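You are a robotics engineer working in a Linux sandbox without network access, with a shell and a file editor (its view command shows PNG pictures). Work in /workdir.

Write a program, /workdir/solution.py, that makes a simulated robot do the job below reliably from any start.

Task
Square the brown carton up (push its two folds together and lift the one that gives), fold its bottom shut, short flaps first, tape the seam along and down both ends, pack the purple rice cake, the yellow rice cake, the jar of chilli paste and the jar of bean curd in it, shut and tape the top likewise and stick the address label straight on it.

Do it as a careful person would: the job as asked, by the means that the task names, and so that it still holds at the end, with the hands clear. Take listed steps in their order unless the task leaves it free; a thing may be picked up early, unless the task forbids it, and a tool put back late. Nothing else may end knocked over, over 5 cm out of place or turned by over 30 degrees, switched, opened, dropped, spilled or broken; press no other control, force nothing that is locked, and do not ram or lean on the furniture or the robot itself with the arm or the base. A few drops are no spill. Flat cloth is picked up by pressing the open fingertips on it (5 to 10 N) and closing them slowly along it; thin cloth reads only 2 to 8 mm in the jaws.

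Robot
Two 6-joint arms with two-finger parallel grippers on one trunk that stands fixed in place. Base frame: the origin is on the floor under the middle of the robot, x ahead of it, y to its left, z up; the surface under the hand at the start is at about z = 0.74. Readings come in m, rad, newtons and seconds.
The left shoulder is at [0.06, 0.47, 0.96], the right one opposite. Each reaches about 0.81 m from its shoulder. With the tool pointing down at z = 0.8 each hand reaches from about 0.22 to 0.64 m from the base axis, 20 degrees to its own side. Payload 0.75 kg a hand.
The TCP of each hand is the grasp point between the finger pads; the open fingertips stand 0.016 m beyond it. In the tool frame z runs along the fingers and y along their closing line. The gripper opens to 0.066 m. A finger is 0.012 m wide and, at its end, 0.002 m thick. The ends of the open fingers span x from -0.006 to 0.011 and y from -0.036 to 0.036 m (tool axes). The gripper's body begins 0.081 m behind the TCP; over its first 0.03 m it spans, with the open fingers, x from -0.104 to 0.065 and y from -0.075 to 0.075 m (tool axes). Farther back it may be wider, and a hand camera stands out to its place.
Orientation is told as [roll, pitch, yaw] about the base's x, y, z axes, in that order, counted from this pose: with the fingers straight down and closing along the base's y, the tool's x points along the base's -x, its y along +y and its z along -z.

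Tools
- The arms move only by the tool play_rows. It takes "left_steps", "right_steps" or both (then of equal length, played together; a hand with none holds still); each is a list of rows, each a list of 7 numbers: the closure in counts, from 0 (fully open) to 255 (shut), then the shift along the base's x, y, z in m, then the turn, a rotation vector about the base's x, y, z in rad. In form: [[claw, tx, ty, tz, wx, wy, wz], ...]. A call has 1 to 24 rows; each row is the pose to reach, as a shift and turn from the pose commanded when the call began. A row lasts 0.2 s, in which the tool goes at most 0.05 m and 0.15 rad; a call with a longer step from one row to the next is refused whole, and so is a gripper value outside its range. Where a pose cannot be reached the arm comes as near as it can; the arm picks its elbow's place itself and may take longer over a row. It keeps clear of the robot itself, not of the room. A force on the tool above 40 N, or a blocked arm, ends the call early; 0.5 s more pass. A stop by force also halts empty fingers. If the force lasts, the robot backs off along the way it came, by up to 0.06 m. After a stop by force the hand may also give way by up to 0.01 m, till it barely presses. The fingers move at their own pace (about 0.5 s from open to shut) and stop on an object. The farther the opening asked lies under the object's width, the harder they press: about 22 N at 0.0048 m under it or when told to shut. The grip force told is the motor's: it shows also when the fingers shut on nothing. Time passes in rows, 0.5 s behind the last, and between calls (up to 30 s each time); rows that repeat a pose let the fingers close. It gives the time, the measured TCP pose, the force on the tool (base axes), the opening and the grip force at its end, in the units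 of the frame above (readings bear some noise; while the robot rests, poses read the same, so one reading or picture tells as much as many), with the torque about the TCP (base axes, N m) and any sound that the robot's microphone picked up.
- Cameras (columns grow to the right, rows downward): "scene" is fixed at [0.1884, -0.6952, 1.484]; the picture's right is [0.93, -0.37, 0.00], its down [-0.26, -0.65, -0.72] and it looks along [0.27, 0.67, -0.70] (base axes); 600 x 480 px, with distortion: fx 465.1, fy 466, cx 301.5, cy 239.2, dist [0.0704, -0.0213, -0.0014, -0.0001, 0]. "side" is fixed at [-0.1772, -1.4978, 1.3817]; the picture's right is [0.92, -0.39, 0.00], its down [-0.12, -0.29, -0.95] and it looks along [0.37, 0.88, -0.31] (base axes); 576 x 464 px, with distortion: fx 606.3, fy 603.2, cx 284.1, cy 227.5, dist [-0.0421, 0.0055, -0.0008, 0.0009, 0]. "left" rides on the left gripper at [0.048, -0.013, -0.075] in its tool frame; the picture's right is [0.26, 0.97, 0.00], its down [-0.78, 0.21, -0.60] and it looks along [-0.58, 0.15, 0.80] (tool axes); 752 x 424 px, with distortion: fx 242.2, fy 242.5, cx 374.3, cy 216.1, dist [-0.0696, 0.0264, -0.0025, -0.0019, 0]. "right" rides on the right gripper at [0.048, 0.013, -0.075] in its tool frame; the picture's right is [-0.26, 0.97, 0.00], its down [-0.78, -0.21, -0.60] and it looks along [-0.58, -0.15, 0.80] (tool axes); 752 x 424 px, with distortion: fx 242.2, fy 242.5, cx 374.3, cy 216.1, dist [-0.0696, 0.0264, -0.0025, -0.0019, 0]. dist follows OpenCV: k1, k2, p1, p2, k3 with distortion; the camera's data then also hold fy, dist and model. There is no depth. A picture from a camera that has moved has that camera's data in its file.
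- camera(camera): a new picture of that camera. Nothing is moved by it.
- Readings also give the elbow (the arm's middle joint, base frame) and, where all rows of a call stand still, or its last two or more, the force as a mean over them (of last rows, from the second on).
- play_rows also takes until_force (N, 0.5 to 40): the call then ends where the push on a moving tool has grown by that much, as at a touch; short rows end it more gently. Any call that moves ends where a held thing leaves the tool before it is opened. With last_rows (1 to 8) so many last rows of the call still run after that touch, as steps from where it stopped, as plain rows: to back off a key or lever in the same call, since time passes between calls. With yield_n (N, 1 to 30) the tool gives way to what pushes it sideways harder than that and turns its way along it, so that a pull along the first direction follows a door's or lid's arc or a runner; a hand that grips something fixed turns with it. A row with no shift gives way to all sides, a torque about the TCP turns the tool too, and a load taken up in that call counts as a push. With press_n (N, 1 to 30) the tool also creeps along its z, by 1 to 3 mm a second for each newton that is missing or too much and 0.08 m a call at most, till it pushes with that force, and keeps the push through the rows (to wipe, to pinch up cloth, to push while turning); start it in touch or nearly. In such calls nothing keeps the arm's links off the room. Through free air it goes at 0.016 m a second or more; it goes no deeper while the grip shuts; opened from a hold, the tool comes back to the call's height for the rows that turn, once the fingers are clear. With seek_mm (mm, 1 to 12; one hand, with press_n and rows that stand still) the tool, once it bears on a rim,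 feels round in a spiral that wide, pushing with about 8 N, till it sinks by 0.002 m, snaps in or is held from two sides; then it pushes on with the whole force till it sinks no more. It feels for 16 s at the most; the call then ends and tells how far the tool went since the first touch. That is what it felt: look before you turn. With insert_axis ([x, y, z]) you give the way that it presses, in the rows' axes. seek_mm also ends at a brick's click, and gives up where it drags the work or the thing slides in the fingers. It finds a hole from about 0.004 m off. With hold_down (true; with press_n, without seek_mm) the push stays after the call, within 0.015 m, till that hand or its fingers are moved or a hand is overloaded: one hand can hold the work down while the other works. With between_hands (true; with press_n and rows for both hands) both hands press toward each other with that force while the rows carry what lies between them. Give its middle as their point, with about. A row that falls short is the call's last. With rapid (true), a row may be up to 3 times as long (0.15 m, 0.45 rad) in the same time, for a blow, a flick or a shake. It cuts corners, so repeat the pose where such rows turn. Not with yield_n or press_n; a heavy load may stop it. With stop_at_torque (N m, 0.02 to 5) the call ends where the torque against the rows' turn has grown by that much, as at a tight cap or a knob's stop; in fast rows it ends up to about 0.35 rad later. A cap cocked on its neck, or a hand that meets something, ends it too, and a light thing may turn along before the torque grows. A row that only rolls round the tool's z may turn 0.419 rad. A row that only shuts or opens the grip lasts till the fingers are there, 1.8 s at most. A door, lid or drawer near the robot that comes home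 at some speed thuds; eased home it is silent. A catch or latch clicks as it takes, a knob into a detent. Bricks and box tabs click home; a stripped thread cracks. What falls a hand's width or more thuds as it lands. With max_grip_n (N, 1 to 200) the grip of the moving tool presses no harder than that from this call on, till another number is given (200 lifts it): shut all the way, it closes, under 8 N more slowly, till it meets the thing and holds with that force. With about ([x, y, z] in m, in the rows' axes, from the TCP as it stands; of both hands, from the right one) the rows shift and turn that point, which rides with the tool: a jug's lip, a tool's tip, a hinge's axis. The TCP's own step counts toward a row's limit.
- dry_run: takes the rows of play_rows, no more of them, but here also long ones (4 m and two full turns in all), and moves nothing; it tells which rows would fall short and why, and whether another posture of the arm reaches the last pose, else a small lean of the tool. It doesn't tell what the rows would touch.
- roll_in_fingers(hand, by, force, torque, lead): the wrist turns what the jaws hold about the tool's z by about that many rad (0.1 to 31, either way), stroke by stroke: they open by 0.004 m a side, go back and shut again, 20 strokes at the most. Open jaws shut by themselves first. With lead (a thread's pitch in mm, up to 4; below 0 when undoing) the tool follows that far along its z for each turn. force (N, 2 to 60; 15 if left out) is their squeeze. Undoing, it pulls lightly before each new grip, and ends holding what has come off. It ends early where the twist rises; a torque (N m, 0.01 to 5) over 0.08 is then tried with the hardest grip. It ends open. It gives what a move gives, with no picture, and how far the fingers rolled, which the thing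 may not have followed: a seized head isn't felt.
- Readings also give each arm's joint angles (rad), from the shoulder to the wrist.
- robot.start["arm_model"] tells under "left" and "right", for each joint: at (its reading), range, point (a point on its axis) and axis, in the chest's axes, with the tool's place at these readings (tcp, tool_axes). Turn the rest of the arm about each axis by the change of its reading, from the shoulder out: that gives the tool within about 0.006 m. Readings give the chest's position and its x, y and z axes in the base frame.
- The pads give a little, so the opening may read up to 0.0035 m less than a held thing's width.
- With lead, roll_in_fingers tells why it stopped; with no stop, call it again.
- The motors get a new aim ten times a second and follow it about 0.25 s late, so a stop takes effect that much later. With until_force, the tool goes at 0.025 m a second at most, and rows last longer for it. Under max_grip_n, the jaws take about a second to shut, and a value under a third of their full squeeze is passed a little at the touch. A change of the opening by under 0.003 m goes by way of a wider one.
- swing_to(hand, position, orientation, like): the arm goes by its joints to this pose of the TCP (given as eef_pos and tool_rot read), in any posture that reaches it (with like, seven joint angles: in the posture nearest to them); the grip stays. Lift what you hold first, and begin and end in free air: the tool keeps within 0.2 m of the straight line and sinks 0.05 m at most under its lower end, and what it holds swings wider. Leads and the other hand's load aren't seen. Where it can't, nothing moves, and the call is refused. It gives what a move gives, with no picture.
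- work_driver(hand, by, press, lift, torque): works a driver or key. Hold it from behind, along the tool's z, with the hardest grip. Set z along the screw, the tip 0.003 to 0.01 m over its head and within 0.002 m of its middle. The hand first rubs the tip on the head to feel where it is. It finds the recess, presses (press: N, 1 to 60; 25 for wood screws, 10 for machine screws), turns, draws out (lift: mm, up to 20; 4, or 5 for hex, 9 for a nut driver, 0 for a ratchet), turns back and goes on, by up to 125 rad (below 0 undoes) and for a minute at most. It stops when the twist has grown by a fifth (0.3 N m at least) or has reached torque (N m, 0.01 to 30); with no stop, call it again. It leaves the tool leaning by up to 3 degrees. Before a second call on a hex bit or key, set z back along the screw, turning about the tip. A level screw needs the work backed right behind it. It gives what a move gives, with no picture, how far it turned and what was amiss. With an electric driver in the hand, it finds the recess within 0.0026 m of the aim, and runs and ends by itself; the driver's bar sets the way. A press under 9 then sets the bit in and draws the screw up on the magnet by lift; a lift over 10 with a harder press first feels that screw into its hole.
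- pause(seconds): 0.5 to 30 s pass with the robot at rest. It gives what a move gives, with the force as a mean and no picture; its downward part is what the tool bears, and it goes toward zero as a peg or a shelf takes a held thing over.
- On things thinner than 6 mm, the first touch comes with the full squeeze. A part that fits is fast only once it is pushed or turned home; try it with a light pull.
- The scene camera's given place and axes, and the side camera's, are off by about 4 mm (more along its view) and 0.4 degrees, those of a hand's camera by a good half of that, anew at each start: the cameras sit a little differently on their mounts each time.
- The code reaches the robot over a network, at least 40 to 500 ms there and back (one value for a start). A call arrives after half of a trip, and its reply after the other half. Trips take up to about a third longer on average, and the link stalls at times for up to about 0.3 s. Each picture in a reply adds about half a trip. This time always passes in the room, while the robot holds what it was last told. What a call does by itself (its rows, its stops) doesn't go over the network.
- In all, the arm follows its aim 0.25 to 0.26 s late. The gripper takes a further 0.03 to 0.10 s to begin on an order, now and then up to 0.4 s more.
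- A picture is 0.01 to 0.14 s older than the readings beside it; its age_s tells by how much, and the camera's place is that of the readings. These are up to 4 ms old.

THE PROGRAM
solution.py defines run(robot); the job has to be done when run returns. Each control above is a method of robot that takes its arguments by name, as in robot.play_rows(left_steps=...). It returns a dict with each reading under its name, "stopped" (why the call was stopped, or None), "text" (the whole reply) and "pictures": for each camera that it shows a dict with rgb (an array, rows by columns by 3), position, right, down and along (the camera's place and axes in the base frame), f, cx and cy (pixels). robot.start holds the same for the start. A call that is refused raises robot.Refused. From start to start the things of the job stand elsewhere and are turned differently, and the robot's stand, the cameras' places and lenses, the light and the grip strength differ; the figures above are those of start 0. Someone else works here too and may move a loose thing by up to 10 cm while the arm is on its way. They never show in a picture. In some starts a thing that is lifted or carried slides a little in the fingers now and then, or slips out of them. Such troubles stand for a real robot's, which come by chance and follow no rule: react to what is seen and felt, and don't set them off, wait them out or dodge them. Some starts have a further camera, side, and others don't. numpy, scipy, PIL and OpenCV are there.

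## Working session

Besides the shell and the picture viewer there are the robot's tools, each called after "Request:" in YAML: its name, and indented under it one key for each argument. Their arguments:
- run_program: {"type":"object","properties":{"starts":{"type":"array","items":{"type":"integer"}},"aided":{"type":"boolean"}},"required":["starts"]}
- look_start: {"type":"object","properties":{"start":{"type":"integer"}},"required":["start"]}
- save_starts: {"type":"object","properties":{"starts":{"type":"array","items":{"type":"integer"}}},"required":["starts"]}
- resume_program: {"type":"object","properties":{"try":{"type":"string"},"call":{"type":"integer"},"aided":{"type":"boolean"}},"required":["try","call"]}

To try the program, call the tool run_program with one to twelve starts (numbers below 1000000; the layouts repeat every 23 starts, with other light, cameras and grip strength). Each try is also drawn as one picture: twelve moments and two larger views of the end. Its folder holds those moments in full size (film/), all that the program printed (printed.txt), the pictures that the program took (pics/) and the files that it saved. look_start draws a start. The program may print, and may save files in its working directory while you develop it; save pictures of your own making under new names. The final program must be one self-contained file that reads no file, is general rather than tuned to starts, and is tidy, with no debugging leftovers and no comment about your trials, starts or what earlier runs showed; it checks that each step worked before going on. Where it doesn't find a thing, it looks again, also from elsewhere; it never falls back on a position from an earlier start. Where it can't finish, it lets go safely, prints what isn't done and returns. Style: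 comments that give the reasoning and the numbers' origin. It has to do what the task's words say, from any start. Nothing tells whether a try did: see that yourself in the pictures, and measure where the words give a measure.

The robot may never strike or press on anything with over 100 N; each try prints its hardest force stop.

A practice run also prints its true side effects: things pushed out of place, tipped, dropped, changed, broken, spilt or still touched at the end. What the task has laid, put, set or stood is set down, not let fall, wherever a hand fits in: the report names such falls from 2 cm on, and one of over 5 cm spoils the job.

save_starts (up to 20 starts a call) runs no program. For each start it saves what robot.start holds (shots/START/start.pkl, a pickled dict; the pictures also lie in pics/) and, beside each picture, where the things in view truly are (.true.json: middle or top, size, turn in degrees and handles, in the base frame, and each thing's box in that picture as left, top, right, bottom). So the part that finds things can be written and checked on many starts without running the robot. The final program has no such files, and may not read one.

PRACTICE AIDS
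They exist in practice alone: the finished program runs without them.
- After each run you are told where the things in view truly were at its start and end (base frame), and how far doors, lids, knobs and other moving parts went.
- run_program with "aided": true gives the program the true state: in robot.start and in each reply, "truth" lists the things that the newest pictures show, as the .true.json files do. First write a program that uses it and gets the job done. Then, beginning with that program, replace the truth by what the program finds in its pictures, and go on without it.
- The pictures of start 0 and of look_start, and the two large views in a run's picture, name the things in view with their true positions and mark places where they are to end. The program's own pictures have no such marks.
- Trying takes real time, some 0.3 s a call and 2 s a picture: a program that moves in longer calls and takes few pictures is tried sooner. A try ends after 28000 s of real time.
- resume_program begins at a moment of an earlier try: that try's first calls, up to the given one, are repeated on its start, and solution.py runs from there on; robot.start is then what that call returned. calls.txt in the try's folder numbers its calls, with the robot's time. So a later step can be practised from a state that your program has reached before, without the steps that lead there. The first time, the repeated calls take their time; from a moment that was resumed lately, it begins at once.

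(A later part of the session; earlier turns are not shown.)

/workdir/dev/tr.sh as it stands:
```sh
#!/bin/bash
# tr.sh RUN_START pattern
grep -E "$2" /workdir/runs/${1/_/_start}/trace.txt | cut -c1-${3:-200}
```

Request:
run_program:
  starts: [4,15,17,18,19,20,21,22]
  aided: true

```text
start 4: the program ran to its end; ended at 906 s after 508 calls; force stops 0; side effects: pc carton front bottom is still touched; pc gun is still touched; picture: runs/080_start4/film.png
truly, at the start (base frame, m): brown carton middle [0.315, -0.032, 0.742], turned -79.0 degrees; purple rice cake middle [0.32, 0.197, 0.758], turned -88.0 degrees; brown carton inside top [0.266, -0.041, 0.828], turned -79.0 degrees; yellow rice cake middle [0.268, 0.28, 0.758], turned -94.0 degrees; jar of chilli paste middle [0.431, 0.214, 0.769], turned -72.0 degrees; jar of bean curd middle [0.321, 0.364, 0.769], turned 152.0 degrees; address label middle [0.472, 0.325, 0.815], turned -90.0 degrees; brown carton left wall middle [0.308, 0.003, 0.749], turned to 2.0 degrees (shut 90.0, open 0.0); brown carton left top flap middle [0.402, 0.021, 0.749], turned to 0.0 degrees (shut 90.0, open 0.0); brown carton front top flap middle [0.412, -0.013, 0.742], turned to 0.0 degrees (shut 90.0, open 0.0); brown carton left bottom flap middle [0.215, -0.015, 0.749], turned to 0.0 degrees (shut 90.0, open 0.0); brown carton front bottom flap middle [0.218, -0.05, 0.742], turned to 0.0 degrees (shut 90.0, open 0.0); brown carton back wall middle [0.348, -0.198, 0.752], turned to 178.0 degrees (shut 90.0, open 0.0); brown carton back top flap middle [0.445, -0.179, 0.752], turned to 0.0 degrees (shut 90.0, open 0.0); brown carton right wall middle [0.354, -0.233, 0.745], turned to 2.0 degrees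 (shut 90.0, open 0.0); label feeder middle [0.498, 0.325, 0.777], turned -90.0 degrees
truly, at the end (base frame, m): brown carton middle [0.374, -0.178, 0.881], turned -25.0 degrees; purple rice cake middle [0.507, 0.481, 0.758], turned -94.0 degrees; brown carton inside top [0.41, -0.099, 0.931], turned -25.0 degrees; yellow rice cake middle [0.314, 0.262, 0.758], turned -125.0 degrees; jar of chilli paste middle [0.364, 0.46, 0.769], turned -119.0 degrees; jar of bean curd middle [0.321, 0.366, 0.769], turned 151.0 degrees; address label middle [0.472, 0.325, 0.815], turned -90.0 degrees; brown carton back bottom flap middle [0.432, -0.061, 0.937], turned to 90.4 degrees (shut 90.0, open 0.0); brown carton front bottom flap middle [0.392, -0.139, 0.937], turned to 90.4 degrees (shut 90.0, open 0.0); brown carton right bottom flap middle [0.484, -0.132, 0.929], turned to 95.9 degrees (shut 90.0, open 0.0); red tape gun middle [0.247, -0.009, 1.052], turned -28.0 degrees; brown carton left bottom flap middle [0.34, -0.068, 0.932], turned to 91.7 degrees (shut 90.0, open 0.0); brown carton back wall middle [0.45, -0.022, 0.881], turned to 91.4 degrees (shut 90.0, open 0.0); brown carton right wall middle [0.522, -0.151, 0.881], turned to 88.6 degrees (shut 90.0, open 0.0); brown carton left wall middle [0.301, -0.049, 0.881], turned to 88.6 degrees (shut 90.0, open 0.0); brown carton back top flap middle [0.451, -0.02, 0.783], turned to -2.9 degrees (shut 90.0, open 0.0)
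truly, parts that move: brown carton left wall turns from 90 (shut) to 0 (open) degrees: 2 at the start, 2 to 135 on the way, 88.6 at the end; brown carton left top flap turns from 90 (shut) to 0 (open) degrees: 0 at the start, 0 to 0 on the way, 0 at the end; brown carton front top flap turns from 90 (shut) to 0 (open) degrees: 0 at the start, -5.3 to 6.2 on the way, 5.7 at the end; brown carton left bottom flap turns from 90 (shut) to 0 (open) degrees: 0 at the start, -1.8 to 149.8 on the way, 91.7 at the end; brown carton front bottom flap turns from 90 (shut) to 0 (open) degrees: 0 at the start, -58.4 to 90.4 on the way, 90.4 at the end; brown carton back wall turns from 90 (shut) to 0 (open) degrees: 178 at the start, 45 to 178 on the way, 91.4 at the end; brown carton back top flap turns from 90 (shut) to 0 (open) degrees: 0 at the start, -2.9 to 6.3 on the way, -2.9 at the end; brown carton right wall turns from 90 (shut) to 0 (open) degrees: 2 at the start, 2 to 135 on the way, 88.6 at the end
survey@7 clear@42 square@112 stand@132 bottom@217  426 find tape gun [ 0.45 -0.43 21.77] err 11,-18,-2 123/0.85
 429 find tape gun [ 0.45 -0.43 22.37] err 12,-15,-2 108/0.79
 433 find tape gun [ 0.45 -0.43 22.  ] err 10,-14,-2 134/0.95
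 547 (lay_near_wall:203) a hand finds nothing to bear on
 547 FAILED in tape1  tape:262 tape:223 tape:203
 601 find tape gun [ 0.46 -0.43 21.91] err 17,-19,-3 114/0.83
 604 find tape gun [ 0.45 -0.43 23.09] err 10,-14,-2 126/0.98
 725 (lay_near_wall:203) a hand finds nothing to bear on
 725 FAILED in tape1  tape:262 tape:223 tape:203
 734 route of right short by 20 mm in ['let_go', 'put_gun_back']
 779 find tape gun [ 0.46 -0.44 22.01] err 16,-19,-3 119/0.83
 783 find tape gun [ 0.45 -0.43 23.21] err 10,-14,-2 132/0.96
 904 (lay_near_wall:203) a hand finds nothing to bear on
 904 FAILED in tape1  tape:262 tape:223 tape:203

start 15: the program ran to its end; ended at 1083 s after 578 calls; force stops 0; side effects: none; picture: runs/080_start15/film.png
truly, at the start (base frame, m): brown carton middle [0.447, -0.077, 0.742], turned -100.0 degrees; purple rice cake middle [0.337, 0.172, 0.758], turned 10.0 degrees; brown carton inside top [0.399, -0.068, 0.828], turned -100.0 degrees; yellow rice cake middle [0.354, 0.309, 0.758], turned 106.0 degrees; jar of chilli paste middle [0.421, 0.217, 0.769], turned -80.0 degrees; jar of bean curd middle [0.603, 0.118, 0.769], turned 86.0 degrees; address label middle [0.562, 0.223, 0.815], turned -89.0 degrees; brown carton front bottom flap middle [0.35, -0.059, 0.742], turned to 0.0 degrees (shut 90.0, open 0.0); brown carton left bottom flap middle [0.36, -0.025, 0.749], turned to 0.0 degrees (shut 90.0, open 0.0); brown carton back bottom flap middle [0.32, -0.226, 0.752], turned to 0.0 degrees (shut 90.0, open 0.0); brown carton left wall middle [0.454, -0.042, 0.749], turned to 2.0 degrees (shut 90.0, open 0.0); brown carton back wall middle [0.417, -0.244, 0.752], turned to 178.0 degrees (shut 90.0, open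 0.0); brown carton right bottom flap middle [0.317, -0.261, 0.745], turned to -0.0 degrees (shut 90.0, open 0.0); brown carton right wall middle [0.411, -0.279, 0.745], turned to 2.0 degrees (shut 90.0, open 0.0); brown carton left top flap middle [0.547, -0.059, 0.749], turned to 0.0 degrees (shut 90.0, open 0.0); brown carton front top flap middle [0.545, -0.094, 0.742], turned to 0.0 degrees (shut 90.0, open 0.0)
truly, at the end (base frame, m): brown carton middle [0.354, -0.097, 0.797], turned 151.0 degrees; purple rice cake middle [0.336, -0.043, 0.765], turned 56.0 degrees; brown carton inside top [0.395, -0.021, 0.748], turned 151.0 degrees; yellow rice cake middle [0.385, 0.023, 0.764], turned 62.0 degrees; jar of chilli paste middle [0.441, -0.101, 0.776], turned -78.0 degrees; jar of bean curd middle [0.483, -0.025, 0.776], turned 17.0 degrees; address label middle [0.427, 0.022, 0.855], turned -117.0 degrees; red tape gun middle [0.495, -0.454, 0.769], turned -8.0 degrees; brown carton front top flap middle [0.374, -0.06, 0.853], turned to 90.1 degrees (shut 90.0, open 0.0); brown carton left top flap middle [0.463, -0.059, 0.849], turned to 89.9 degrees (shut 90.0, open 0.0); brown carton right top flap middle [0.326, 0.017, 0.849], turned to 89.9 degrees (shut 90.0, open 0.0)
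truly, parts that move: brown carton front bottom flap turns from 90 (shut) to 0 (open) degrees: 0 at the start, -62.7 to 90.4 on the way, 90 at the end; brown carton left bottom flap turns from 90 (shut) to 0 (open) degrees: 0 at the start, -0.7 to 155.6 on the way, 89.7 at the end; brown carton back bottom flap turns from 90 (shut) to 0 (open) degrees: 0 at the start, -28 to 90.3 on the way, 90 at the end; brown carton left wall turns from 90 (shut) to 0 (open) degrees: 2 at the start, 2 to 135 on the way, 89.4 at the end; brown carton back wall turns from 90 (shut) to 0 (open) degrees: 178 at the start, 45 to 178 on the way, 90.6 at the end; brown carton right bottom flap turns from 90 (shut) to 0 (open) degrees: -0 at the start, -3.1 to 150.6 on the way, 89.7 at the end; brown carton right wall turns from 90 (shut) to 0 (open) degrees: 2 at the start, 2 to 135 on the way, 89.4 at the end; brown carton left top flap turns from 90 (shut) to 0 (open) degrees: 0 at the start, 0 to 95.2 on the way, 89.9 at the end
survey@7 clear@30 square@107 stand@121 bottom@205 tape1@305 over@331 pack@396 top@425  842 find tape gun [ 0.49 -0.44 -4.96] err -3,12,2 106/0.82
tape2@528 1034 label ('-1,-15,-1', array([-1.,  2., -6., -5.])) true ('19,35,55', -90, 36)
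1038 label ('1,7,-3', array([ 0.,  0., -9., -4.])) true ('20,56,56', -88, 36)
1042 label ('4,-6,-1', array([ 0.,  0., -5., -5.])) true ('24,46,55', -89, 36)
1077 label ('6,13', array([1.])) true ('6,54,0', -88, 0)
label@578

start 17: the program ran to its end; ended at 1468 s after 726 calls; force stops 0; side effects: none; picture: runs/080_start17/film.png
truly, at the start (base frame, m): brown carton middle [0.378, -0.017, 0.742], turned -89.0 degrees; purple rice cake middle [0.331, 0.167, 0.758], turned -99.0 degrees; brown carton inside top [0.328, -0.018, 0.828], turned -89.0 degrees; yellow rice cake middle [0.396, 0.318, 0.758], turned 19.0 degrees; jar of chilli paste middle [0.281, 0.266, 0.769], turned 91.0 degrees; jar of bean curd middle [0.555, 0.161, 0.769], turned -144.0 degrees; address label middle [0.571, 0.286, 0.815], turned -77.0 degrees; brown carton left bottom flap middle [0.282, 0.016, 0.749], turned to 0.0 degrees (shut 90.0, open 0.0); brown carton front bottom flap middle [0.279, -0.019, 0.742], turned to 0.0 degrees (shut 90.0, open 0.0); brown carton left wall middle [0.377, 0.018, 0.749], turned to 2.0 degrees (shut 90.0, open 0.0); brown carton back bottom flap middle [0.283, -0.189, 0.752], turned to 0.0 degrees (shut 90.0, open 0.0); brown carton back wall middle [0.382, -0.187, 0.752], turned to 178.0 degrees (shut 90.0, open 0.0); brown carton left top flap middle [0.472, 0.02, 0.749], turned to 0.0 degrees (shut 90.0, open 0.0); brown carton front top flap middle [0.477, -0.015, 0.742], turned to 0.0 degrees (shut 90.0, open 0.0); brown carton right bottom flap middle [0.288, -0.224, 0.745], turned to -0.0 degrees (shut 90.0, open 0.0); brown carton right wall middle [0.383, -0.222, 0.745], turned to 2.0 degrees (shut 90.0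, open 0.0)
truly, at the end (base frame, m): brown carton middle [0.372, -0.114, 0.797], turned 151.0 degrees; purple rice cake middle [0.355, -0.061, 0.765], turned -123.0 degrees; brown carton inside top [0.414, -0.038, 0.748], turned 151.0 degrees; yellow rice cake middle [0.403, 0.006, 0.764], turned 60.0 degrees; jar of chilli paste middle [0.456, -0.121, 0.776], turned 148.0 degrees; jar of bean curd middle [0.501, -0.047, 0.776], turned 174.0 degrees; address label middle [0.446, 0.002, 0.855], turned -118.0 degrees; red tape gun middle [0.435, -0.391, 0.769], turned 5.0 degrees; brown carton front top flap middle [0.393, -0.077, 0.853], turned to 90.2 degrees (shut 90.0, open 0.0); brown carton left top flap middle [0.482, -0.076, 0.849], turned to 90.0 degrees (shut 90.0, open 0.0); label feeder middle [0.597, 0.292, 0.777], turned -77.0 degrees
truly, parts that move: brown carton left bottom flap turns from 90 (shut) to 0 (open) degrees: 0 at the start, 0 to 152.4 on the way, 89.7 at the end; brown carton front bottom flap turns from 90 (shut) to 0 (open) degrees: 0 at the start, -61.1 to 90.3 on the way, 90 at the end; brown carton left wall turns from 90 (shut) to 0 (open) degrees: 2 at the start, 2 to 135 on the way, 89.4 at the end; brown carton back bottom flap turns from 90 (shut) to 0 (open) degrees: 0 at the start, -32.6 to 90.4 on the way, 90 at the end; brown carton back wall turns from 90 (shut) to 0 (open) degrees: 178 at the start, 45 to 178 on the way, 90.6 at the end; brown carton left top flap turns from 90 (shut) to 0 (open) degrees: 0 at the start, 0 to 99.8 on the way, 90 at the end; brown carton front top flap turns from 90 (shut) to 0 (open) degrees: 0 at the start, -53.3 to 90.3 on the way, 90.2 at the end; brown carton right bottom flap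 turns from 90 (shut) to 0 (open) degrees: -0 at the start, -1.6 to 153.6 on the way, 89.7 at the end
survey@7 clear@28 square@98 stand@120 bottom@194  432 ! take_gun:56 stopped in row 10 (right hand): the held thing left the tool; the commanded pose is now the measured one
 432 (take_gun:56) the right hand lost what it held
 432 FAILED in tape1  tape:261 tape:56
 461 find tape gun [ 0.44 -0.4   2.57] err 8,10,-0 84/0.74
 483 ! take_gun:56 stopped in row 10 (right hand): the held thing left the tool; the commanded pose is now the measured one
 483 (take_gun:56) the right hand lost what it held
 483 FAILED in tape1  tape:261 tape:56
 512 find tape gun [ 0.45 -0.42 31.31] err 8,11,-1 88/0.80
tape1@349 over@362  800 find yellow rice cake NOT FOUND [  0.453   0.257 108.   ]
 804 find yellow rice cake [  0.43   0.26 -73.69] err -26,4,-2 164/1.00
pack@435 top@464 1128 (lay_near_wall:203) a hand finds nothing to bear on
1128 FAILED in tape2  tape:262 tape:223 tape:203
tape2@676 1411 label ('1,-11,5', array([-3.,  2., -7., -7.])) true ('22,37,62', 89, 36)
1416 label ('6,8,7', array([-1., -0., -9., -8.])) true ('27,54,66', -88, 35)
1421 label ('8,-1,5', array([ 1., -0., -7., -6.])) true ('28,47,63', -87, 36)
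1460 label ('8,10', array([1.])) true ('8,52,0', -89, 0)
label@726

start 18: the program ran to its end; ended at 1110 s after 528 calls; force stops 0; side effects: none; picture: runs/080_start18/film.png
truly, at the start (base frame, m): brown carton middle [0.445, -0.087, 0.742], turned -93.0 degrees; purple rice cake middle [0.39, 0.151, 0.758], turned -66.0 degrees; brown carton inside top [0.396, -0.084, 0.828], turned -93.0 degrees; yellow rice cake middle [0.421, 0.276, 0.758], turned -50.0 degrees; jar of chilli paste middle [0.503, 0.155, 0.769], turned -78.0 degrees; jar of bean curd middle [0.634, 0.094, 0.769], turned 152.0 degrees; address label middle [0.598, 0.243, 0.815], turned -73.0 degrees; brown carton left bottom flap middle [0.352, -0.047, 0.749], turned to 0.0 degrees (shut 90.0, open 0.0); brown carton front bottom flap middle [0.347, -0.082, 0.742], turned to 0.0 degrees (shut 90.0, open 0.0); brown carton left wall middle [0.447, -0.051, 0.749], turned to 2.0 degrees (shut 90.0, open 0.0); brown carton back bottom flap middle [0.338, -0.251, 0.752], turned to 0.0 degrees (shut 90.0, open 0.0); brown carton back wall middle [0.437, -0.256, 0.752], turned to 178.0 degrees (shut 90.0, open 0.0); brown carton left top flap middle [0.542, -0.056, 0.749], turned to 0.0 degrees (shut 90.0, open 0.0); brown carton front top flap middle [0.544, -0.091, 0.742], turned to 0.0 degrees (shut 90.0, open 0.0); brown carton right bottom flap middle [0.34, -0.287, 0.745], turned to -0.0 degrees (shut 90.0, open 0.0); brown carton right wall middle [0.435, -0.292, 0.745], turned to 2.0 degrees (shut 90.0, open 0.0)
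truly, at the end (base frame, m): brown carton middle [0.35, -0.089, 0.797], turned 153.0 degrees; purple rice cake middle [0.334, -0.037, 0.765], turned -119.0 degrees; brown carton inside top [0.39, -0.012, 0.748], turned 153.0 degrees; yellow rice cake middle [0.386, 0.032, 0.764], turned -110.0 degrees; jar of chilli paste middle [0.439, -0.088, 0.776], turned -100.0 degrees; jar of bean curd middle [0.482, -0.012, 0.776], turned 169.0 degrees; address label middle [0.42, 0.025, 0.855], turned -115.0 degrees; red tape gun middle [0.483, -0.5, 0.769], turned 31.0 degrees; brown carton front top flap middle [0.37, -0.05, 0.853], turned to 90.0 degrees (shut 90.0, open 0.0); brown carton right top flap middle [0.32, 0.025, 0.849], turned to 90.0 degrees (shut 90.0, open 0.0); brown carton back top flap middle [0.409, 0.028, 0.853], turned to 90.3 degrees (shut 90.0, open 0.0)
truly, parts that move: brown carton left bottom flap turns from 90 (shut) to 0 (open) degrees: 0 at the start, -0.4 to 157.5 on the way, 89.7 at the end; brown carton front bottom flap turns from 90 (shut) to 0 (open) degrees: 0 at the start, -62.9 to 90.4 on the way, 90 at the end; brown carton left wall turns from 90 (shut) to 0 (open) degrees: 2 at the start, 2 to 135 on the way, 89.4 at the end; brown carton back bottom flap turns from 90 (shut) to 0 (open) degrees: 0 at the start, -29.9 to 90.4 on the way, 90 at the end; brown carton back wall turns from 90 (shut) to 0 (open) degrees: 178 at the start, 45 to 178 on the way, 90.6 at the end; brown carton left top flap turns from 90 (shut) to 0 (open) degrees: 0 at the start, 0 to 103 on the way, 90 at the end; brown carton front top flap turns from 90 (shut) to 0 (open) degrees: 0 at the start, -53.8 to 90.3 on the way, 90 at the end; brown carton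 right bottom flap turns from 90 (shut) to 0 (open) degrees: -0 at the start, -0.3 to 152 on the way, 89.7 at the end
survey@7 clear@17 square@84 stand@98 bottom@181 tape1@275 over@289  630 find purple rice cake NOT FOUND [ 0.352  0.442 31.   ]
pack@357 top@385 tape2@480 1054 label ('2,-6,1', array([ 0.,  1., -7., -8.])) true ('24,40,61', -88, 35)
1058 label ('8,6,0', array([ 1., -1., -7., -6.])) true ('28,51,60', -88, 36)
1064 label ('4,0,-2', array([-1.,  0., -8., -7.])) true ('27,44,59', -89, 36)
1102 label ('10,6', array([2.])) true ('11,48,0', -88, 0)
label@528

start 19: the program ran to its end; ended at 1021 s after 569 calls; force stops 0; side effects: none; picture: runs/080_start19/film.png
truly, at the start (base frame, m): brown carton middle [0.416, -0.063, 0.742], turned -77.0 degrees; purple rice cake middle [0.325, 0.167, 0.758], turned -92.0 degrees; brown carton inside top [0.367, -0.074, 0.828], turned -77.0 degrees; yellow rice cake middle [0.271, 0.307, 0.758], turned 20.0 degrees; jar of chilli paste middle [0.444, 0.295, 0.769], turned -12.0 degrees; jar of bean curd middle [0.637, 0.161, 0.769], turned 81.0 degrees; address label middle [0.567, 0.284, 0.815], turned -90.0 degrees; brown carton left bottom flap middle [0.315, -0.05, 0.749], turned to 0.0 degrees (shut 90.0, open 0.0); brown carton front bottom flap middle [0.319, -0.085, 0.742], turned to 0.0 degrees (shut 90.0, open 0.0); brown carton left wall middle [0.408, -0.029, 0.749], turned to 2.0 degrees (shut 90.0, open 0.0); label feeder middle [0.593, 0.284, 0.777], turned -90.0 degrees; brown carton back bottom flap middle [0.357, -0.25, 0.752], turned to 0.0 degrees (shut 90.0, open 0.0); brown carton left top flap middle [0.501, -0.008, 0.749], turned to 0.0 degrees (shut 90.0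, open 0.0); brown carton back wall middle [0.453, -0.229, 0.752], turned to 178.0 degrees (shut 90.0, open 0.0); brown carton right bottom flap middle [0.369, -0.284, 0.745], turned to -0.0 degrees (shut 90.0, open 0.0); brown carton front top flap middle [0.512, -0.041, 0.742], turned to 0.0 degrees (shut 90.0, open 0.0)
truly, at the end (base frame, m): brown carton middle [0.339, -0.09, 0.797], turned 148.0 degrees; purple rice cake middle [0.323, -0.035, 0.765], turned -130.0 degrees; brown carton inside top [0.385, -0.016, 0.748], turned 148.0 degrees; yellow rice cake middle [0.379, 0.031, 0.764], turned 59.0 degrees; jar of chilli paste middle [0.427, -0.096, 0.776], turned -25.0 degrees; jar of bean curd middle [0.473, -0.02, 0.776], turned 53.0 degrees; address label middle [0.41, 0.021, 0.855], turned -121.0 degrees; red tape gun middle [0.442, -0.463, 0.769], turned 11.0 degrees; brown carton front top flap middle [0.362, -0.053, 0.853], turned to 90.2 degrees (shut 90.0, open 0.0); brown carton left top flap middle [0.451, -0.057, 0.849], turned to 90.0 degrees (shut 90.0, open 0.0); brown carton right top flap middle [0.318, 0.026, 0.849], turned to 90.0 degrees (shut 90.0, open 0.0); label feeder middle [0.593, 0.284, 0.777], turned -90.0 degrees
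truly, parts that move: brown carton left bottom flap turns from 90 (shut) to 0 (open) degrees: 0 at the start, 0 to 153.6 on the way, 89.7 at the end; brown carton front bottom flap turns from 90 (shut) to 0 (open) degrees: 0 at the start, -59.9 to 90.3 on the way, 90 at the end; brown carton left wall turns from 90 (shut) to 0 (open) degrees: 2 at the start, 2 to 135 on the way, 89.4 at the end; brown carton back bottom flap turns from 90 (shut) to 0 (open) degrees: 0 at the start, -30.1 to 90.3 on the way, 90 at the end; brown carton left top flap turns from 90 (shut) to 0 (open) degrees: 0 at the start, 0 to 109.7 on the way, 90 at the end; brown carton back wall turns from 90 (shut) to 0 (open) degrees: 178 at the start, 45 to 178 on the way, 90.6 at the end; brown carton right bottom flap turns from 90 (shut) to 0 (open) degrees: -0 at the start, -0.2 to 152.3 on the way, 89.7 at the end; brown carton front top flap turns from 90 (shut) to 0 (open) degrees: 0 at the start, -51.7 to 90.3 on the way, 90.2 at the end
survey@7 clear@30 square@101 stand@121 bottom@227  405 find tape gun [ 0.45 -0.47  7.94] err 15,-9,-2 123/0.85
 408 find tape gun [ 0.45 -0.47  8.9 ] err 15,-5,-1 102/0.79
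 412 find tape gun [ 0.45 -0.47  9.11] err 13,-3,-1 137/0.98
tape1@329 over@342 pack@407 top@434  805 find tape gun [ 0.45 -0.47  9.66] err 14,-3,-1 113/0.80
 808 find tape gun [ 0.45 -0.47  9.73] err 13,-3,-1 135/0.97
tape2@530  983 label ('1,0,7', array([-1.,  2., -9., -6.])) true ('22,48,66', -90, 35)
1016 label ('2,5', array([1.])) true ('1,47,0', -89, 0)
label@569

start 20: the program ran to its end; ended at 438 s after 216 calls; force stops 0; side effects: none; picture: runs/080_start20/film.png
truly, at the start (base frame, m): brown carton middle [0.473, 0.013, 0.742], turned -106.0 degrees; purple rice cake middle [0.328, 0.372, 0.758], turned -123.0 degrees; brown carton inside top [0.425, 0.026, 0.828], turned -106.0 degrees; yellow rice cake middle [0.391, 0.237, 0.758], turned 12.0 degrees; jar of chilli paste middle [0.282, 0.232, 0.769], turned 81.0 degrees; jar of bean curd middle [0.538, 0.193, 0.769], turned -71.0 degrees; address label middle [0.484, 0.337, 0.815], turned -96.0 degrees; brown carton front bottom flap middle [0.378, 0.04, 0.742], turned to 0.0 degrees (shut 90.0, open 0.0); brown carton left bottom flap middle [0.391, 0.072, 0.749], turned to 0.0 degrees (shut 90.0, open 0.0); brown carton back bottom flap middle [0.332, -0.124, 0.752], turned to 0.0 degrees (shut 90.0, open 0.0); brown carton left wall middle [0.483, 0.047, 0.749], turned to 2.0 degrees (shut 90.0, open 0.0); brown carton back wall middle [0.427, -0.151, 0.752], turned to 178.0 degrees (shut 90.0, open 0.0); brown carton right bottom flap middle [0.326, -0.159, 0.745], turned to -0.0 degrees (shut 90.0, open 0.0); brown carton right wall middle [0.418, -0.185, 0.745], turned to 2.0 degrees (shut 90.0, open 0.0); label feeder middle [0.51, 0.335, 0.777], turned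 -96.0 degrees; brown carton front top flap middle [0.568, -0.014, 0.742], turned to 0.0 degrees (shut 90.0, open 0.0)
truly, at the end (base frame, m): brown carton middle [0.263, -0.021, 0.881], turned -84.0 degrees; purple rice cake middle [0.341, 0.366, 0.758], turned -57.0 degrees; brown carton inside top [0.35, -0.012, 0.931], turned -84.0 degrees; yellow rice cake middle [0.391, 0.237, 0.758], turned 12.0 degrees; jar of chilli paste middle [0.282, 0.232, 0.769], turned 81.0 degrees; jar of bean curd middle [0.538, 0.193, 0.769], turned -71.0 degrees; address label middle [0.484, 0.337, 0.815], turned -96.0 degrees; brown carton left bottom flap middle [0.338, 0.111, 0.976], turned to -1.5 degrees (shut 90.0, open 0.0); brown carton right bottom flap middle [0.362, -0.133, 0.976], turned to -1.1 degrees (shut 90.0, open 0.0); brown carton front bottom flap middle [0.252, -0.022, 0.979], turned to -16.0 degrees (shut 90.0, open 0.0); brown carton back bottom flap middle [0.445, -0.001, 0.979], turned to -12.5 degrees (shut 90.0, open 0.0); brown carton left wall middle [0.338, 0.11, 0.881], turned to 90.5 degrees (shut 90.0, open 0.0); brown carton right wall middle [0.362, -0.133, 0.881], turned to 90.5 degrees (shut 90.0, open 0.0); brown carton back wall middle [0.436, -0.002, 0.881], turned to 89.5 degrees (shut 90.0, open 0.0); brown carton left top flap middle [0.338, 0.11, 0.786], turned to -0.6 degrees (shut 90.0, open 0.0); brown carton right top flap middle [0.361, -0.132, 0.786], turned to 0.3 degrees (shut 90.0, open 0.0)
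truly, parts that move: brown carton front bottom flap turns from 90 (shut) to 0 (open) degrees: 0 at the start, -34.8 to 1.3 on the way, -16 at the end; brown carton left bottom flap turns from 90 (shut) to 0 (open) degrees: 0 at the start, -7.2 to 1.2 on the way, -1.5 at the end; brown carton back bottom flap turns from 90 (shut) to 0 (open) degrees: 0 at the start, -34.2 to 38.4 on the way, -12.5 at the end; brown carton left wall turns from 90 (shut) to 0 (open) degrees: 2 at the start, 2 to 135 on the way, 90.5 at the end; brown carton back wall turns from 90 (shut) to 0 (open) degrees: 178 at the start, 45 to 178 on the way, 89.5 at the end; brown carton right bottom flap turns from 90 (shut) to 0 (open) degrees: -0 at the start, -6.7 to 0.4 on the way, -1.1 at the end; brown carton right wall turns from 90 (shut) to 0 (open) degrees: 2 at the start, 2 to 135 on the way, 90.5 at the end; brown carton front top flap turns from 90 (shut) to 0 (open) degrees: 0 at the start, -0.6 to 1.5 on the way, 0.2 at the end
survey@7 clear@18   90 (part_the_layers:89) the carton's layers did not part
 150 (part_the_layers:89) the carton's layers did not part
square@150 stand@164  366 (fit_carton:261) the carton does not look as it should
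 366 carton fit FAILED [  0.402  -0.03  -27.806   7.17   -2.724   0.263 -25.    -25.   ] {'name': 'brown carton', 'centre': [0.263, -0.021, 0.881], 'size': [0.24, 0.111, 0.004], 'yaw': -84.0, 'tilt': 90, 'foot_top_z': [0.826, 0.937]} bbf=-12 bw=90 fbf=-16 lbf=-2 ltf=-1 lw=90 rbf=-1 rtf=0 rw=90
 366 FAILED in bottom  fold:130 fold:102 eyes:293 eyes:261
 394 (fit_carton:261) the carton does not look as it should
 394 carton fit FAILED [  0.402  -0.03  -27.806   7.17   -2.724   0.263 -25.    -25.   ] {'name': 'brown carton', 'centre': [0.263, -0.021, 0.881], 'size': [0.24, 0.111, 0.004], 'yaw': -84.0, 'tilt': 90, 'foot_top_z': [0.826, 0.937]} bbf=-12 bw=90 fbf=-16 lbf=-2 ltf=-1 lw=90 rbf=-1 rtf=0 rw=90
 394 FAILED in bottom  fold:128 eyes:293 eyes:261
 423 (fit_carton:261) the carton does not look as it should
 423 carton fit FAILED [  0.402  -0.03  -27.806   7.17   -2.724   0.263 -25.    -25.   ] {'name': 'brown carton', 'centre': [0.263, -0.021, 0.881], 'size': [0.24, 0.111, 0.004], 'yaw': -84.0, 'tilt': 90, 'foot_top_z': [0.826, 0.937]} bbf=-12 bw=90 fbf=-16 lbf=-2 ltf=-1 lw=90 rbf=-1 rtf=0 rw=90
 423 FAILED in bottom  fold:128 eyes:293 eyes:261

start 21: the program ran to its end; ended at 409 s after 244 calls; force stops 0; side effects: none; picture: runs/080_start21/film.png
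truly, at the start (base frame, m): brown carton middle [0.455, -0.086, 0.742], turned -87.0 degrees; purple rice cake middle [0.377, 0.2, 0.758], turned -81.0 degrees; brown carton inside top [0.405, -0.089, 0.828], turned -87.0 degrees; yellow rice cake middle [0.333, 0.332, 0.758], turned -78.0 degrees; jar of chilli paste middle [0.309, 0.112, 0.769], turned 42.0 degrees; jar of bean curd middle [0.544, 0.113, 0.769], turned 173.0 degrees; address label middle [0.548, 0.27, 0.815], turned -116.0 degrees; brown carton left bottom flap middle [0.358, -0.056, 0.749], turned to 0.0 degrees (shut 90.0, open 0.0); brown carton front bottom flap middle [0.356, -0.092, 0.742], turned to 0.0 degrees (shut 90.0, open 0.0); brown carton left wall middle [0.453, -0.051, 0.749], turned to 2.0 degrees (shut 90.0, open 0.0); brown carton back bottom flap middle [0.365, -0.261, 0.752], turned to 0.0 degrees (shut 90.0, open 0.0); brown carton left top flap middle [0.547, -0.046, 0.749], turned to 0.0 degrees (shut 90.0, open 0.0); brown carton front top flap middle [0.553, -0.081, 0.742], turned to 0.0 degrees (shut 90.0, open 0.0); brown carton back wall middle [0.464, -0.256, 0.752], turned to 178.0 degrees (shut 90.0, open 0.0); label feeder middle [0.571, 0.259, 0.777], turned -116.0 degrees; brown carton right bottom flap middle [0.371, -0.296, 0.745], turned to -0.0 degrees (shut 90.0, open 0.0)
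truly, at the end (base frame, m): brown carton middle [0.333, -0.14, 0.881], turned -33.0 degrees; purple rice cake middle [0.377, 0.2, 0.758], turned -81.0 degrees; brown carton inside top [0.379, -0.067, 0.931], turned -33.0 degrees; yellow rice cake middle [0.333, 0.332, 0.758], turned -78.0 degrees; jar of chilli paste middle [0.434, 0.423, 0.769], turned 98.0 degrees; jar of bean curd middle [0.538, 0.424, 0.769], turned 129.0 degrees; address label middle [0.548, 0.27, 0.815], turned -116.0 degrees; brown carton front bottom flap middle [0.351, -0.111, 0.963], turned to 52.8 degrees (shut 90.0, open 0.0); brown carton left bottom flap middle [0.315, -0.028, 0.933], turned to 90.4 degrees (shut 90.0, open 0.0); brown carton back bottom flap middle [0.413, -0.026, 0.963], turned to 52.8 degrees (shut 90.0, open 0.0); brown carton left wall middle [0.28, -0.003, 0.881], turned to 87.7 degrees (shut 90.0, open 0.0); brown carton right bottom flap middle [0.449, -0.11, 0.932], turned to 92.2 degrees (shut 90.0, open 0.0); brown carton back wall middle [0.432, 0.003, 0.881], turned to 92.3 degrees (shut 90.0, open 0.0); brown carton right wall middle [0.485, -0.135, 0.881], turned to 87.7 degrees (shut 90.0, open 0.0); brown carton left top flap middle [0.28, -0.003, 0.787], turned to 0.0 degrees (shut 90.0, open 0.0); brown carton front top flap middle [0.332, -0.141, 0.783], turned to -0.9 degrees (shut 90.0, open 0.0)
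truly, parts that move: brown carton left bottom flap turns from 90 (shut) to 0 (open) degrees: 0 at the start, -1.4 to 150.5 on the way, 90.4 at the end; brown carton front bottom flap turns from 90 (shut) to 0 (open) degrees: 0 at the start, -65.7 to 90.3 on the way, 52.8 at the end; brown carton left wall turns from 90 (shut) to 0 (open) degrees: 2 at the start, 2 to 135 on the way, 87.7 at the end; brown carton back bottom flap turns from 90 (shut) to 0 (open) degrees: 0 at the start, -30.5 to 90.3 on the way, 52.8 at the end; brown carton left top flap turns from 90 (shut) to 0 (open) degrees: 0 at the start, 0 to 0 on the way, 0 at the end; brown carton front top flap turns from 90 (shut) to 0 (open) degrees: 0 at the start, -3.8 to 1.6 on the way, -0.9 at the end; brown carton back wall turns from 90 (shut) to 0 (open) degrees: 178 at the start, 45 to 178 on the way, 92.3 at the end; brown carton right bottom flap turns from 90 (shut) to 0 (open) degrees: -0 at the start, -1.9 to 153.6 on the way, 92.2 at the end
survey@7 clear@27 square@94 stand@108 bottom@191  361 ! take_gun:58 stopped in row 18 (right hand): the held thing left the tool; the commanded pose is now the measured one
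 361 (take_gun:58) the right hand lost what it held
 361 FAILED in tape1  tape:261 tape:58
 386 find tape gun NOT FOUND [  0.669  -0.417 123.   ]
 395 (way_up_from:24) the gun lies out of reach
 395 FAILED in tape1  tape:261 tape:36 tape:24
 406 (way_up_from:24) the gun lies out of reach
 406 FAILED in tape1  tape:261 tape:36 tape:24

start 22: the program ran to its end; ended at 1452 s after 861 calls; force stops 0; side effects: none; picture: runs/080_start22/film.png
truly, at the start (base frame, m): brown carton middle [0.424, -0.07, 0.742], turned -76.0 degrees; purple rice cake middle [0.327, 0.154, 0.758], turned -82.0 degrees; brown carton inside top [0.376, -0.082, 0.828], turned -76.0 degrees; yellow rice cake middle [0.345, 0.318, 0.758], turned -163.0 degrees; jar of chilli paste middle [0.239, 0.347, 0.769], turned 41.0 degrees; jar of bean curd middle [0.541, 0.117, 0.769], turned -87.0 degrees; address label middle [0.523, 0.23, 0.815], turned -91.0 degrees; label feeder middle [0.549, 0.229, 0.777], turned -91.0 degrees; brown carton left bottom flap middle [0.324, -0.059, 0.749], turned to 0.0 degrees (shut 90.0, open 0.0); brown carton front bottom flap middle [0.328, -0.094, 0.742], turned to 0.0 degrees (shut 90.0, open 0.0); brown carton left wall middle [0.416, -0.036, 0.749], turned to 2.0 degrees (shut 90.0, open 0.0); brown carton back bottom flap middle [0.37, -0.259, 0.752], turned to 0.0 degrees (shut 90.0, open 0.0); brown carton back wall middle [0.466, -0.234, 0.752], turned to 178.0 degrees (shut 90.0, open 0.0); brown carton left top flap middle [0.508, -0.012, 0.749], turned to 0.0 degrees (shut 90.0, open 0.0); brown carton front top flap middle [0.52, -0.045, 0.742], turned to 0.0 degrees (shut 90.0, open 0.0); brown carton right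 bottom flap middle [0.383, -0.292, 0.745], turned to -0.0 degrees (shut 90.0, open 0.0)
truly, at the end (base frame, m): brown carton middle [0.364, -0.1, 0.797], turned 154.0 degrees; purple rice cake middle [0.36, -0.053, 0.764], turned -107.0 degrees; brown carton inside top [0.402, -0.023, 0.748], turned 154.0 degrees; yellow rice cake middle [0.394, 0.018, 0.764], turned -109.0 degrees; jar of bean curd middle [0.493, -0.023, 0.776], turned -132.0 degrees; address label middle [0.523, 0.23, 0.815], turned -91.0 degrees; brown carton left top flap middle [0.473, -0.057, 0.849], turned to 90.0 degrees (shut 90.0, open 0.0); brown carton right top flap middle [0.332, 0.012, 0.849], turned to 90.0 degrees (shut 90.0, open 0.0); brown carton left wall middle [0.512, -0.076, 0.797], turned to 89.7 degrees (shut 90.0, open 0.0); brown carton front top flap middle [0.383, -0.062, 0.854], turned to 89.4 degrees (shut 90.0, open 0.0); brown carton right wall middle [0.293, 0.031, 0.797], turned to 89.7 degrees (shut 90.0, open 0.0); brown carton back top flap middle [0.421, 0.017, 0.853], turned to 90.3 degrees (shut 90.0, open 0.0); brown carton left bottom flap middle [0.473, -0.057, 0.745], turned to 89.7 degrees (shut 90.0, open 0.0); leaflet middle [0.748, -0.173, 0.873], turned -91.0 degrees; brown carton right bottom flap middle [0.332, 0.012, 0.745], turned to 89.7 degrees (shut 90.0, open 0.0); brown carton back wall middle [0.44, 0.056, 0.797], turned to 90.3 degrees (shut 90.0, open 0.0)
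truly, parts that move: brown carton left bottom flap turns from 90 (shut) to 0 (open) degrees: 0 at the start, 0 to 152.8 on the way, 89.7 at the end; brown carton front bottom flap turns from 90 (shut) to 0 (open) degrees: 0 at the start, -56.1 to 90.3 on the way, 90 at the end; brown carton left wall turns from 90 (shut) to 0 (open) degrees: 2 at the start, 2 to 97.7 on the way, 89.7 at the end; brown carton back bottom flap turns from 90 (shut) to 0 (open) degrees: 0 at the start, -33.7 to 90.3 on the way, 90 at the end; brown carton back wall turns from 90 (shut) to 0 (open) degrees: 178 at the start, 45 to 178 on the way, 90.3 at the end; brown carton left top flap turns from 90 (shut) to 0 (open) degrees: 0 at the start, -0.4 to 98.2 on the way, 90 at the end; brown carton front top flap turns from 90 (shut) to 0 (open) degrees: 0 at the start, -49.2 to 90.3 on the way, 89.4 at the end; brown carton right bottom flap turns from 90 (shut) to 0 (open) degrees: -0 at the start, -0.7 to 150.6 on the way, 89.7 at the end
survey@7 clear@38 square@115 stand@135 bottom@216  386 find tape gun [ 0.46 -0.48 12.83] err 17,1,2 131/0.87
 388 find tape gun [ 0.46 -0.48 13.32] err 13,7,2 102/0.79
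 392 find tape gun [ 0.45 -0.48 13.06] err 11,9,2 136/0.96
 533 bare ['-110,2', '-90,2', '-70,2', '-50,2', '-30,2', '10,2', '30,2', '50,2', '70,2', '-122,-12', '-122,-30', '-122,-46', '122,-12']
 533 (tape_shut:265) the tape leaves a part of the seam bare
 533 FAILED in tape1  tape:265
 554 find tape gun [ 0.46 -0.48 12.64] err 16,3,2 120/0.85
 556 find tape gun [ 0.46 -0.48 13.21] err 12,8,2 135/0.95
tape1@420 over@433 pack@501 top@530  954 find tape gun [ 0.47 -0.48 13.09] err 17,5,2 123/0.85
 956 find tape gun [ 0.46 -0.48 13.57] err 14,9,3 103/0.79
 959 find tape gun [ 0.46 -0.47 13.75] err 11,10,3 139/0.98
1103 bare ['-110,2']
1103 (tape_shut:265) the tape leaves a part of the seam bare
1103 FAILED in tape2  tape:265
1124 find tape gun [ 0.47 -0.48 13.7 ] err 16,4,3 129/0.89
1127 find tape gun [ 0.46 -0.48 14.3 ] err 11,9,3 137/0.98
1275 bare ['-110,2']
1275 (tape_shut:265) the tape leaves a part of the seam bare
1275 FAILED in tape2  tape:265
1296 find tape gun [ 0.47 -0.48 13.16] err 18,4,2 125/0.87
1299 find tape gun [ 0.46 -0.48 13.45] err 12,9,2 136/0.96
1450 bare ['-110,2']
1450 (tape_shut:265) the tape leaves a part of the seam bare
1450 FAILED in tape2  tape:265
```

```bash
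cd /workdir; dev/tr.sh 080_4 'lay_near|align|lay_top|hold:' 190 | head -60
```

```text
 144 #87 take_hold:122 l p432.1,33.8,810.5 e-2,-3,1 F-4,4,1 w30 | r p375.6,-323.3,903.8 e-1,0,-2 F-1,0,0 w66
 146 #88 take_hold:123 l p432.0,35.0,748.5 e-1,0,0 F1,0,0 w30 | r p376.8,-322.1,843.3 e-1,-1,0 F1,0,1 w66
 147 #89 take_hold:124 l p431.3,36.3,740.6 e-2,5,1 F-8,11,15 w30
 148 #90 take_hold:125 l p438.9,27.8,740.9 e8,11,1 F-4,9,8 w30 | r p380.7,-302.4,836.7 e0,1,1 F-2,0,1 w66
 468 #246 hold:160 l p324.4,-20.1,942.5 e0,-1,2 F-4,3,13 w65
 469 #247 hold:161 l p324.2,-21.2,942.1 e-1,-2,4 F-3,3,19 w65
 473 align moved -6,-4,6 left over 9,-1,-4 true ('163,2,37', 9)
 493 #265 lay_top:178 r p462.8,-104.8,962.4 e-5,4,-10 F4,5,-1 w22
 494 #266 lay_top:179 r p466.5,-107.8,954.6 e-1,1,4 F1,2,11 w22
 495 #267 lay_top:179 r p466.7,-107.4,954.6 e-1,1,0 F-2,-1,5 w22
 495 alignR moved -5,-8,0 left over 16,-1,-4 true ('95,-6,14', 14)
 500 #270 lay_top:182 r p475.6,-115.7,954.8 e0,0,-10 F6,4,-2 w22
 503    true lay_top:183 ('72,-39,18', array([-4., 17.]), 16) w22.1 ('347,-142,881', 90) 
 503 #272 lay_top:183 r p445.8,-99.1,946.1 e-4,1,-8 F3,3,5 w22
 506 #273 lay_top:184 l p402.2,102.1,990.9 e-1,-1,1 F2,-3,0 w66
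 510    true lay_top:185 ('-81,-67,20', array([-9., 25.]), 19) w21.9 ('348,-141,881', 90) 
 510 #275 lay_top:185 r p315.4,-27.5,933.2 e-14,1,-21 F-2,-4,-5 w22
 516 #276 lay_top:186 l p464.9,12.1,989.9 e0,-1,0 F-5,4,0 w66
 517 #277 lay_top:187 l p435.6,-31.2,957.6 e-4,-1,-2 F-2,2,0 w66
 518 #278 hold:160 l p434.3,-31.0,936.5 e-5,-1,-3 F0,3,14 w66
 519 #279 hold:160 l p434.1,-31.3,936.5 e-6,-1,0 F-1,2,14 w66
 520 #280 hold:161 l p434.2,-31.3,936.4 e-5,-1,2 F-5,4,18 w66
 523 #281 lay_top:189 r p292.6,-6.6,963.9 e-3,1,-9 F-1,-4,-7 w22
 526 #282 lay_near_wall:197 r p317.4,-24.1,973.3 e-4,-1,-3 F0,1,-3 w22
 528    true lay_near_wall:198 ('-113,-54,14', array([-21.,   7.]), 63) w21.9 ('347,-143,881', 90) 
 528 #284 lay_near_wall:198 r p315.0,-23.4,934.1 e-6,0,-17 F0,2,-1 w22
 529    true lay_near_wall:198 ('-108,-55,14', array([-21.,   6.]), 66) w21.9 ('347,-143,881', 90) 
 529 #286 lay_near_wall:198 r p318.0,-23.2,928.7 e-3,0,-5 F0,0,3 w22
 531    true lay_near_wall:198 ('-106,-56,15', array([-21.,   6.]), 67) w22.0 ('347,-143,881', 90) 
 531 #288 lay_near_wall:198 r p318.2,-23.4,925.7 e-3,0,-3 F0,2,3 w22
 534 #289 lay_near_wall:199 r p258.9,11.4,895.2 e-2,-2,-1 F0,1,-2 w22
 536 #290 lay_near_wall:200 l p409.2,-76.2,959.3 e-2,1,-1 F-4,5,-1 w66
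 538 #291 hold:160 l p407.5,-76.2,936.9 e-4,1,-3 F-2,3,12 w66
 539 #292 hold:160 l p407.1,-77.9,936.5 e-4,-1,0 F-2,4,15 w66
 540 #293 hold:161 l p406.9,-78.3,936.4 e-4,-1,2 F-2,2,19 w66
 540 #294 lay_near_wall:202 l p406.6,-78.4,936.3 e-5,-1,1 F0,3,18 w66
 542    true lay_near_wall:203 ('-140,-57,-17', array([-25.,   6.]), 63) w22.4 ('347,-145,881', 90) 
 542 #296 lay_near_wall:203 r p292.1,-8.5,894.5 e13,-11,-2 F-4,9,-5 w22
 544    true lay_near_wall:203 ('-142,-62,-25', array([-28.,   6.]), 58) w23.6 ('347,-146,881', 90) 
 544 #298 lay_near_wall:203 r p302.5,-13.6,895.9 e9,-7,-1 F-4,10,-3 w24
 546    true lay_near_wall:203 ('-143,-67,-33', array([-32.,   7.]), 53) w24.2 ('346,-146,881', 90) 
 546 #300 lay_near_wall:203 r p312.7,-19.9,895.1 e9,-8,-2 F-4,10,-3 w24
 547    true lay_near_wall:203 ('-144,-73,-36', array([-36.,   8.]), 49) w25.6 ('346,-146,881', 90) 
 547 #302 lay_near_wall:203 r p321.9,-26.2,895.7 e8,-8,-1 F-4,10,-4 w26
 547 (lay_near_wall:203) a hand finds nothing to bear on
 635 #339 hold:160 l p323.9,-40.4,942.1 e-3,-3,2 F-3,2,15 w66
 636 #340 hold:161 l p323.8,-40.4,942.0 e-3,-3,4 F-2,4,18 w66
 642 align moved -10,-11,6 left over 11,1,-5 true ('157,-7,29', 9)
 648 align moved 0,0,0 left over 12,-3,-5 true ('177,-2,34', 11)
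 670 #367 lay_top:178 r p472.0,-116.1,967.2 e-4,5,-5 F5,5,0 w22
 671 #368 lay_top:179 r p474.7,-119.2,955.1 e-1,2,4 F1,3,10 w22
 672 #369 lay_top:179 r p474.5,-119.5,955.1 e-1,2,0 F-3,-2,4 w22
 672 alignR moved -3,-6,0 left over 18,-1,-4 true ('98,-6,14', 14)
 677 #372 lay_top:182 r p484.8,-125.6,957.8 e0,1,-7 F5,3,-1 w22
 680    true lay_top:183 ('80,-32,16', array([-4., 15.]), 16) w22.0 ('359,-160,881', 90) 
 680 #374 lay_top:183 r p457.0,-114.3,948.1 e-1,-2,-7 F4,3,6 w22
 683 #375 lay_top:184 l p401.5,90.8,986.8 e2,3,-3 F1,-3,0 w66
 687    true lay_top:185 ('-76,-59,19', array([-9., 22.]), 18) w21.9 ('361,-156,881', 90) 
 687 #377 lay_top:185 r p322.1,-48.0,937.1 e-12,-1,-18 F3,2,-1 w22
 692 #378 lay_top:186 l p466.9,0.7,988.8 e0,-1,-1 F-4,2,-1 w66
```

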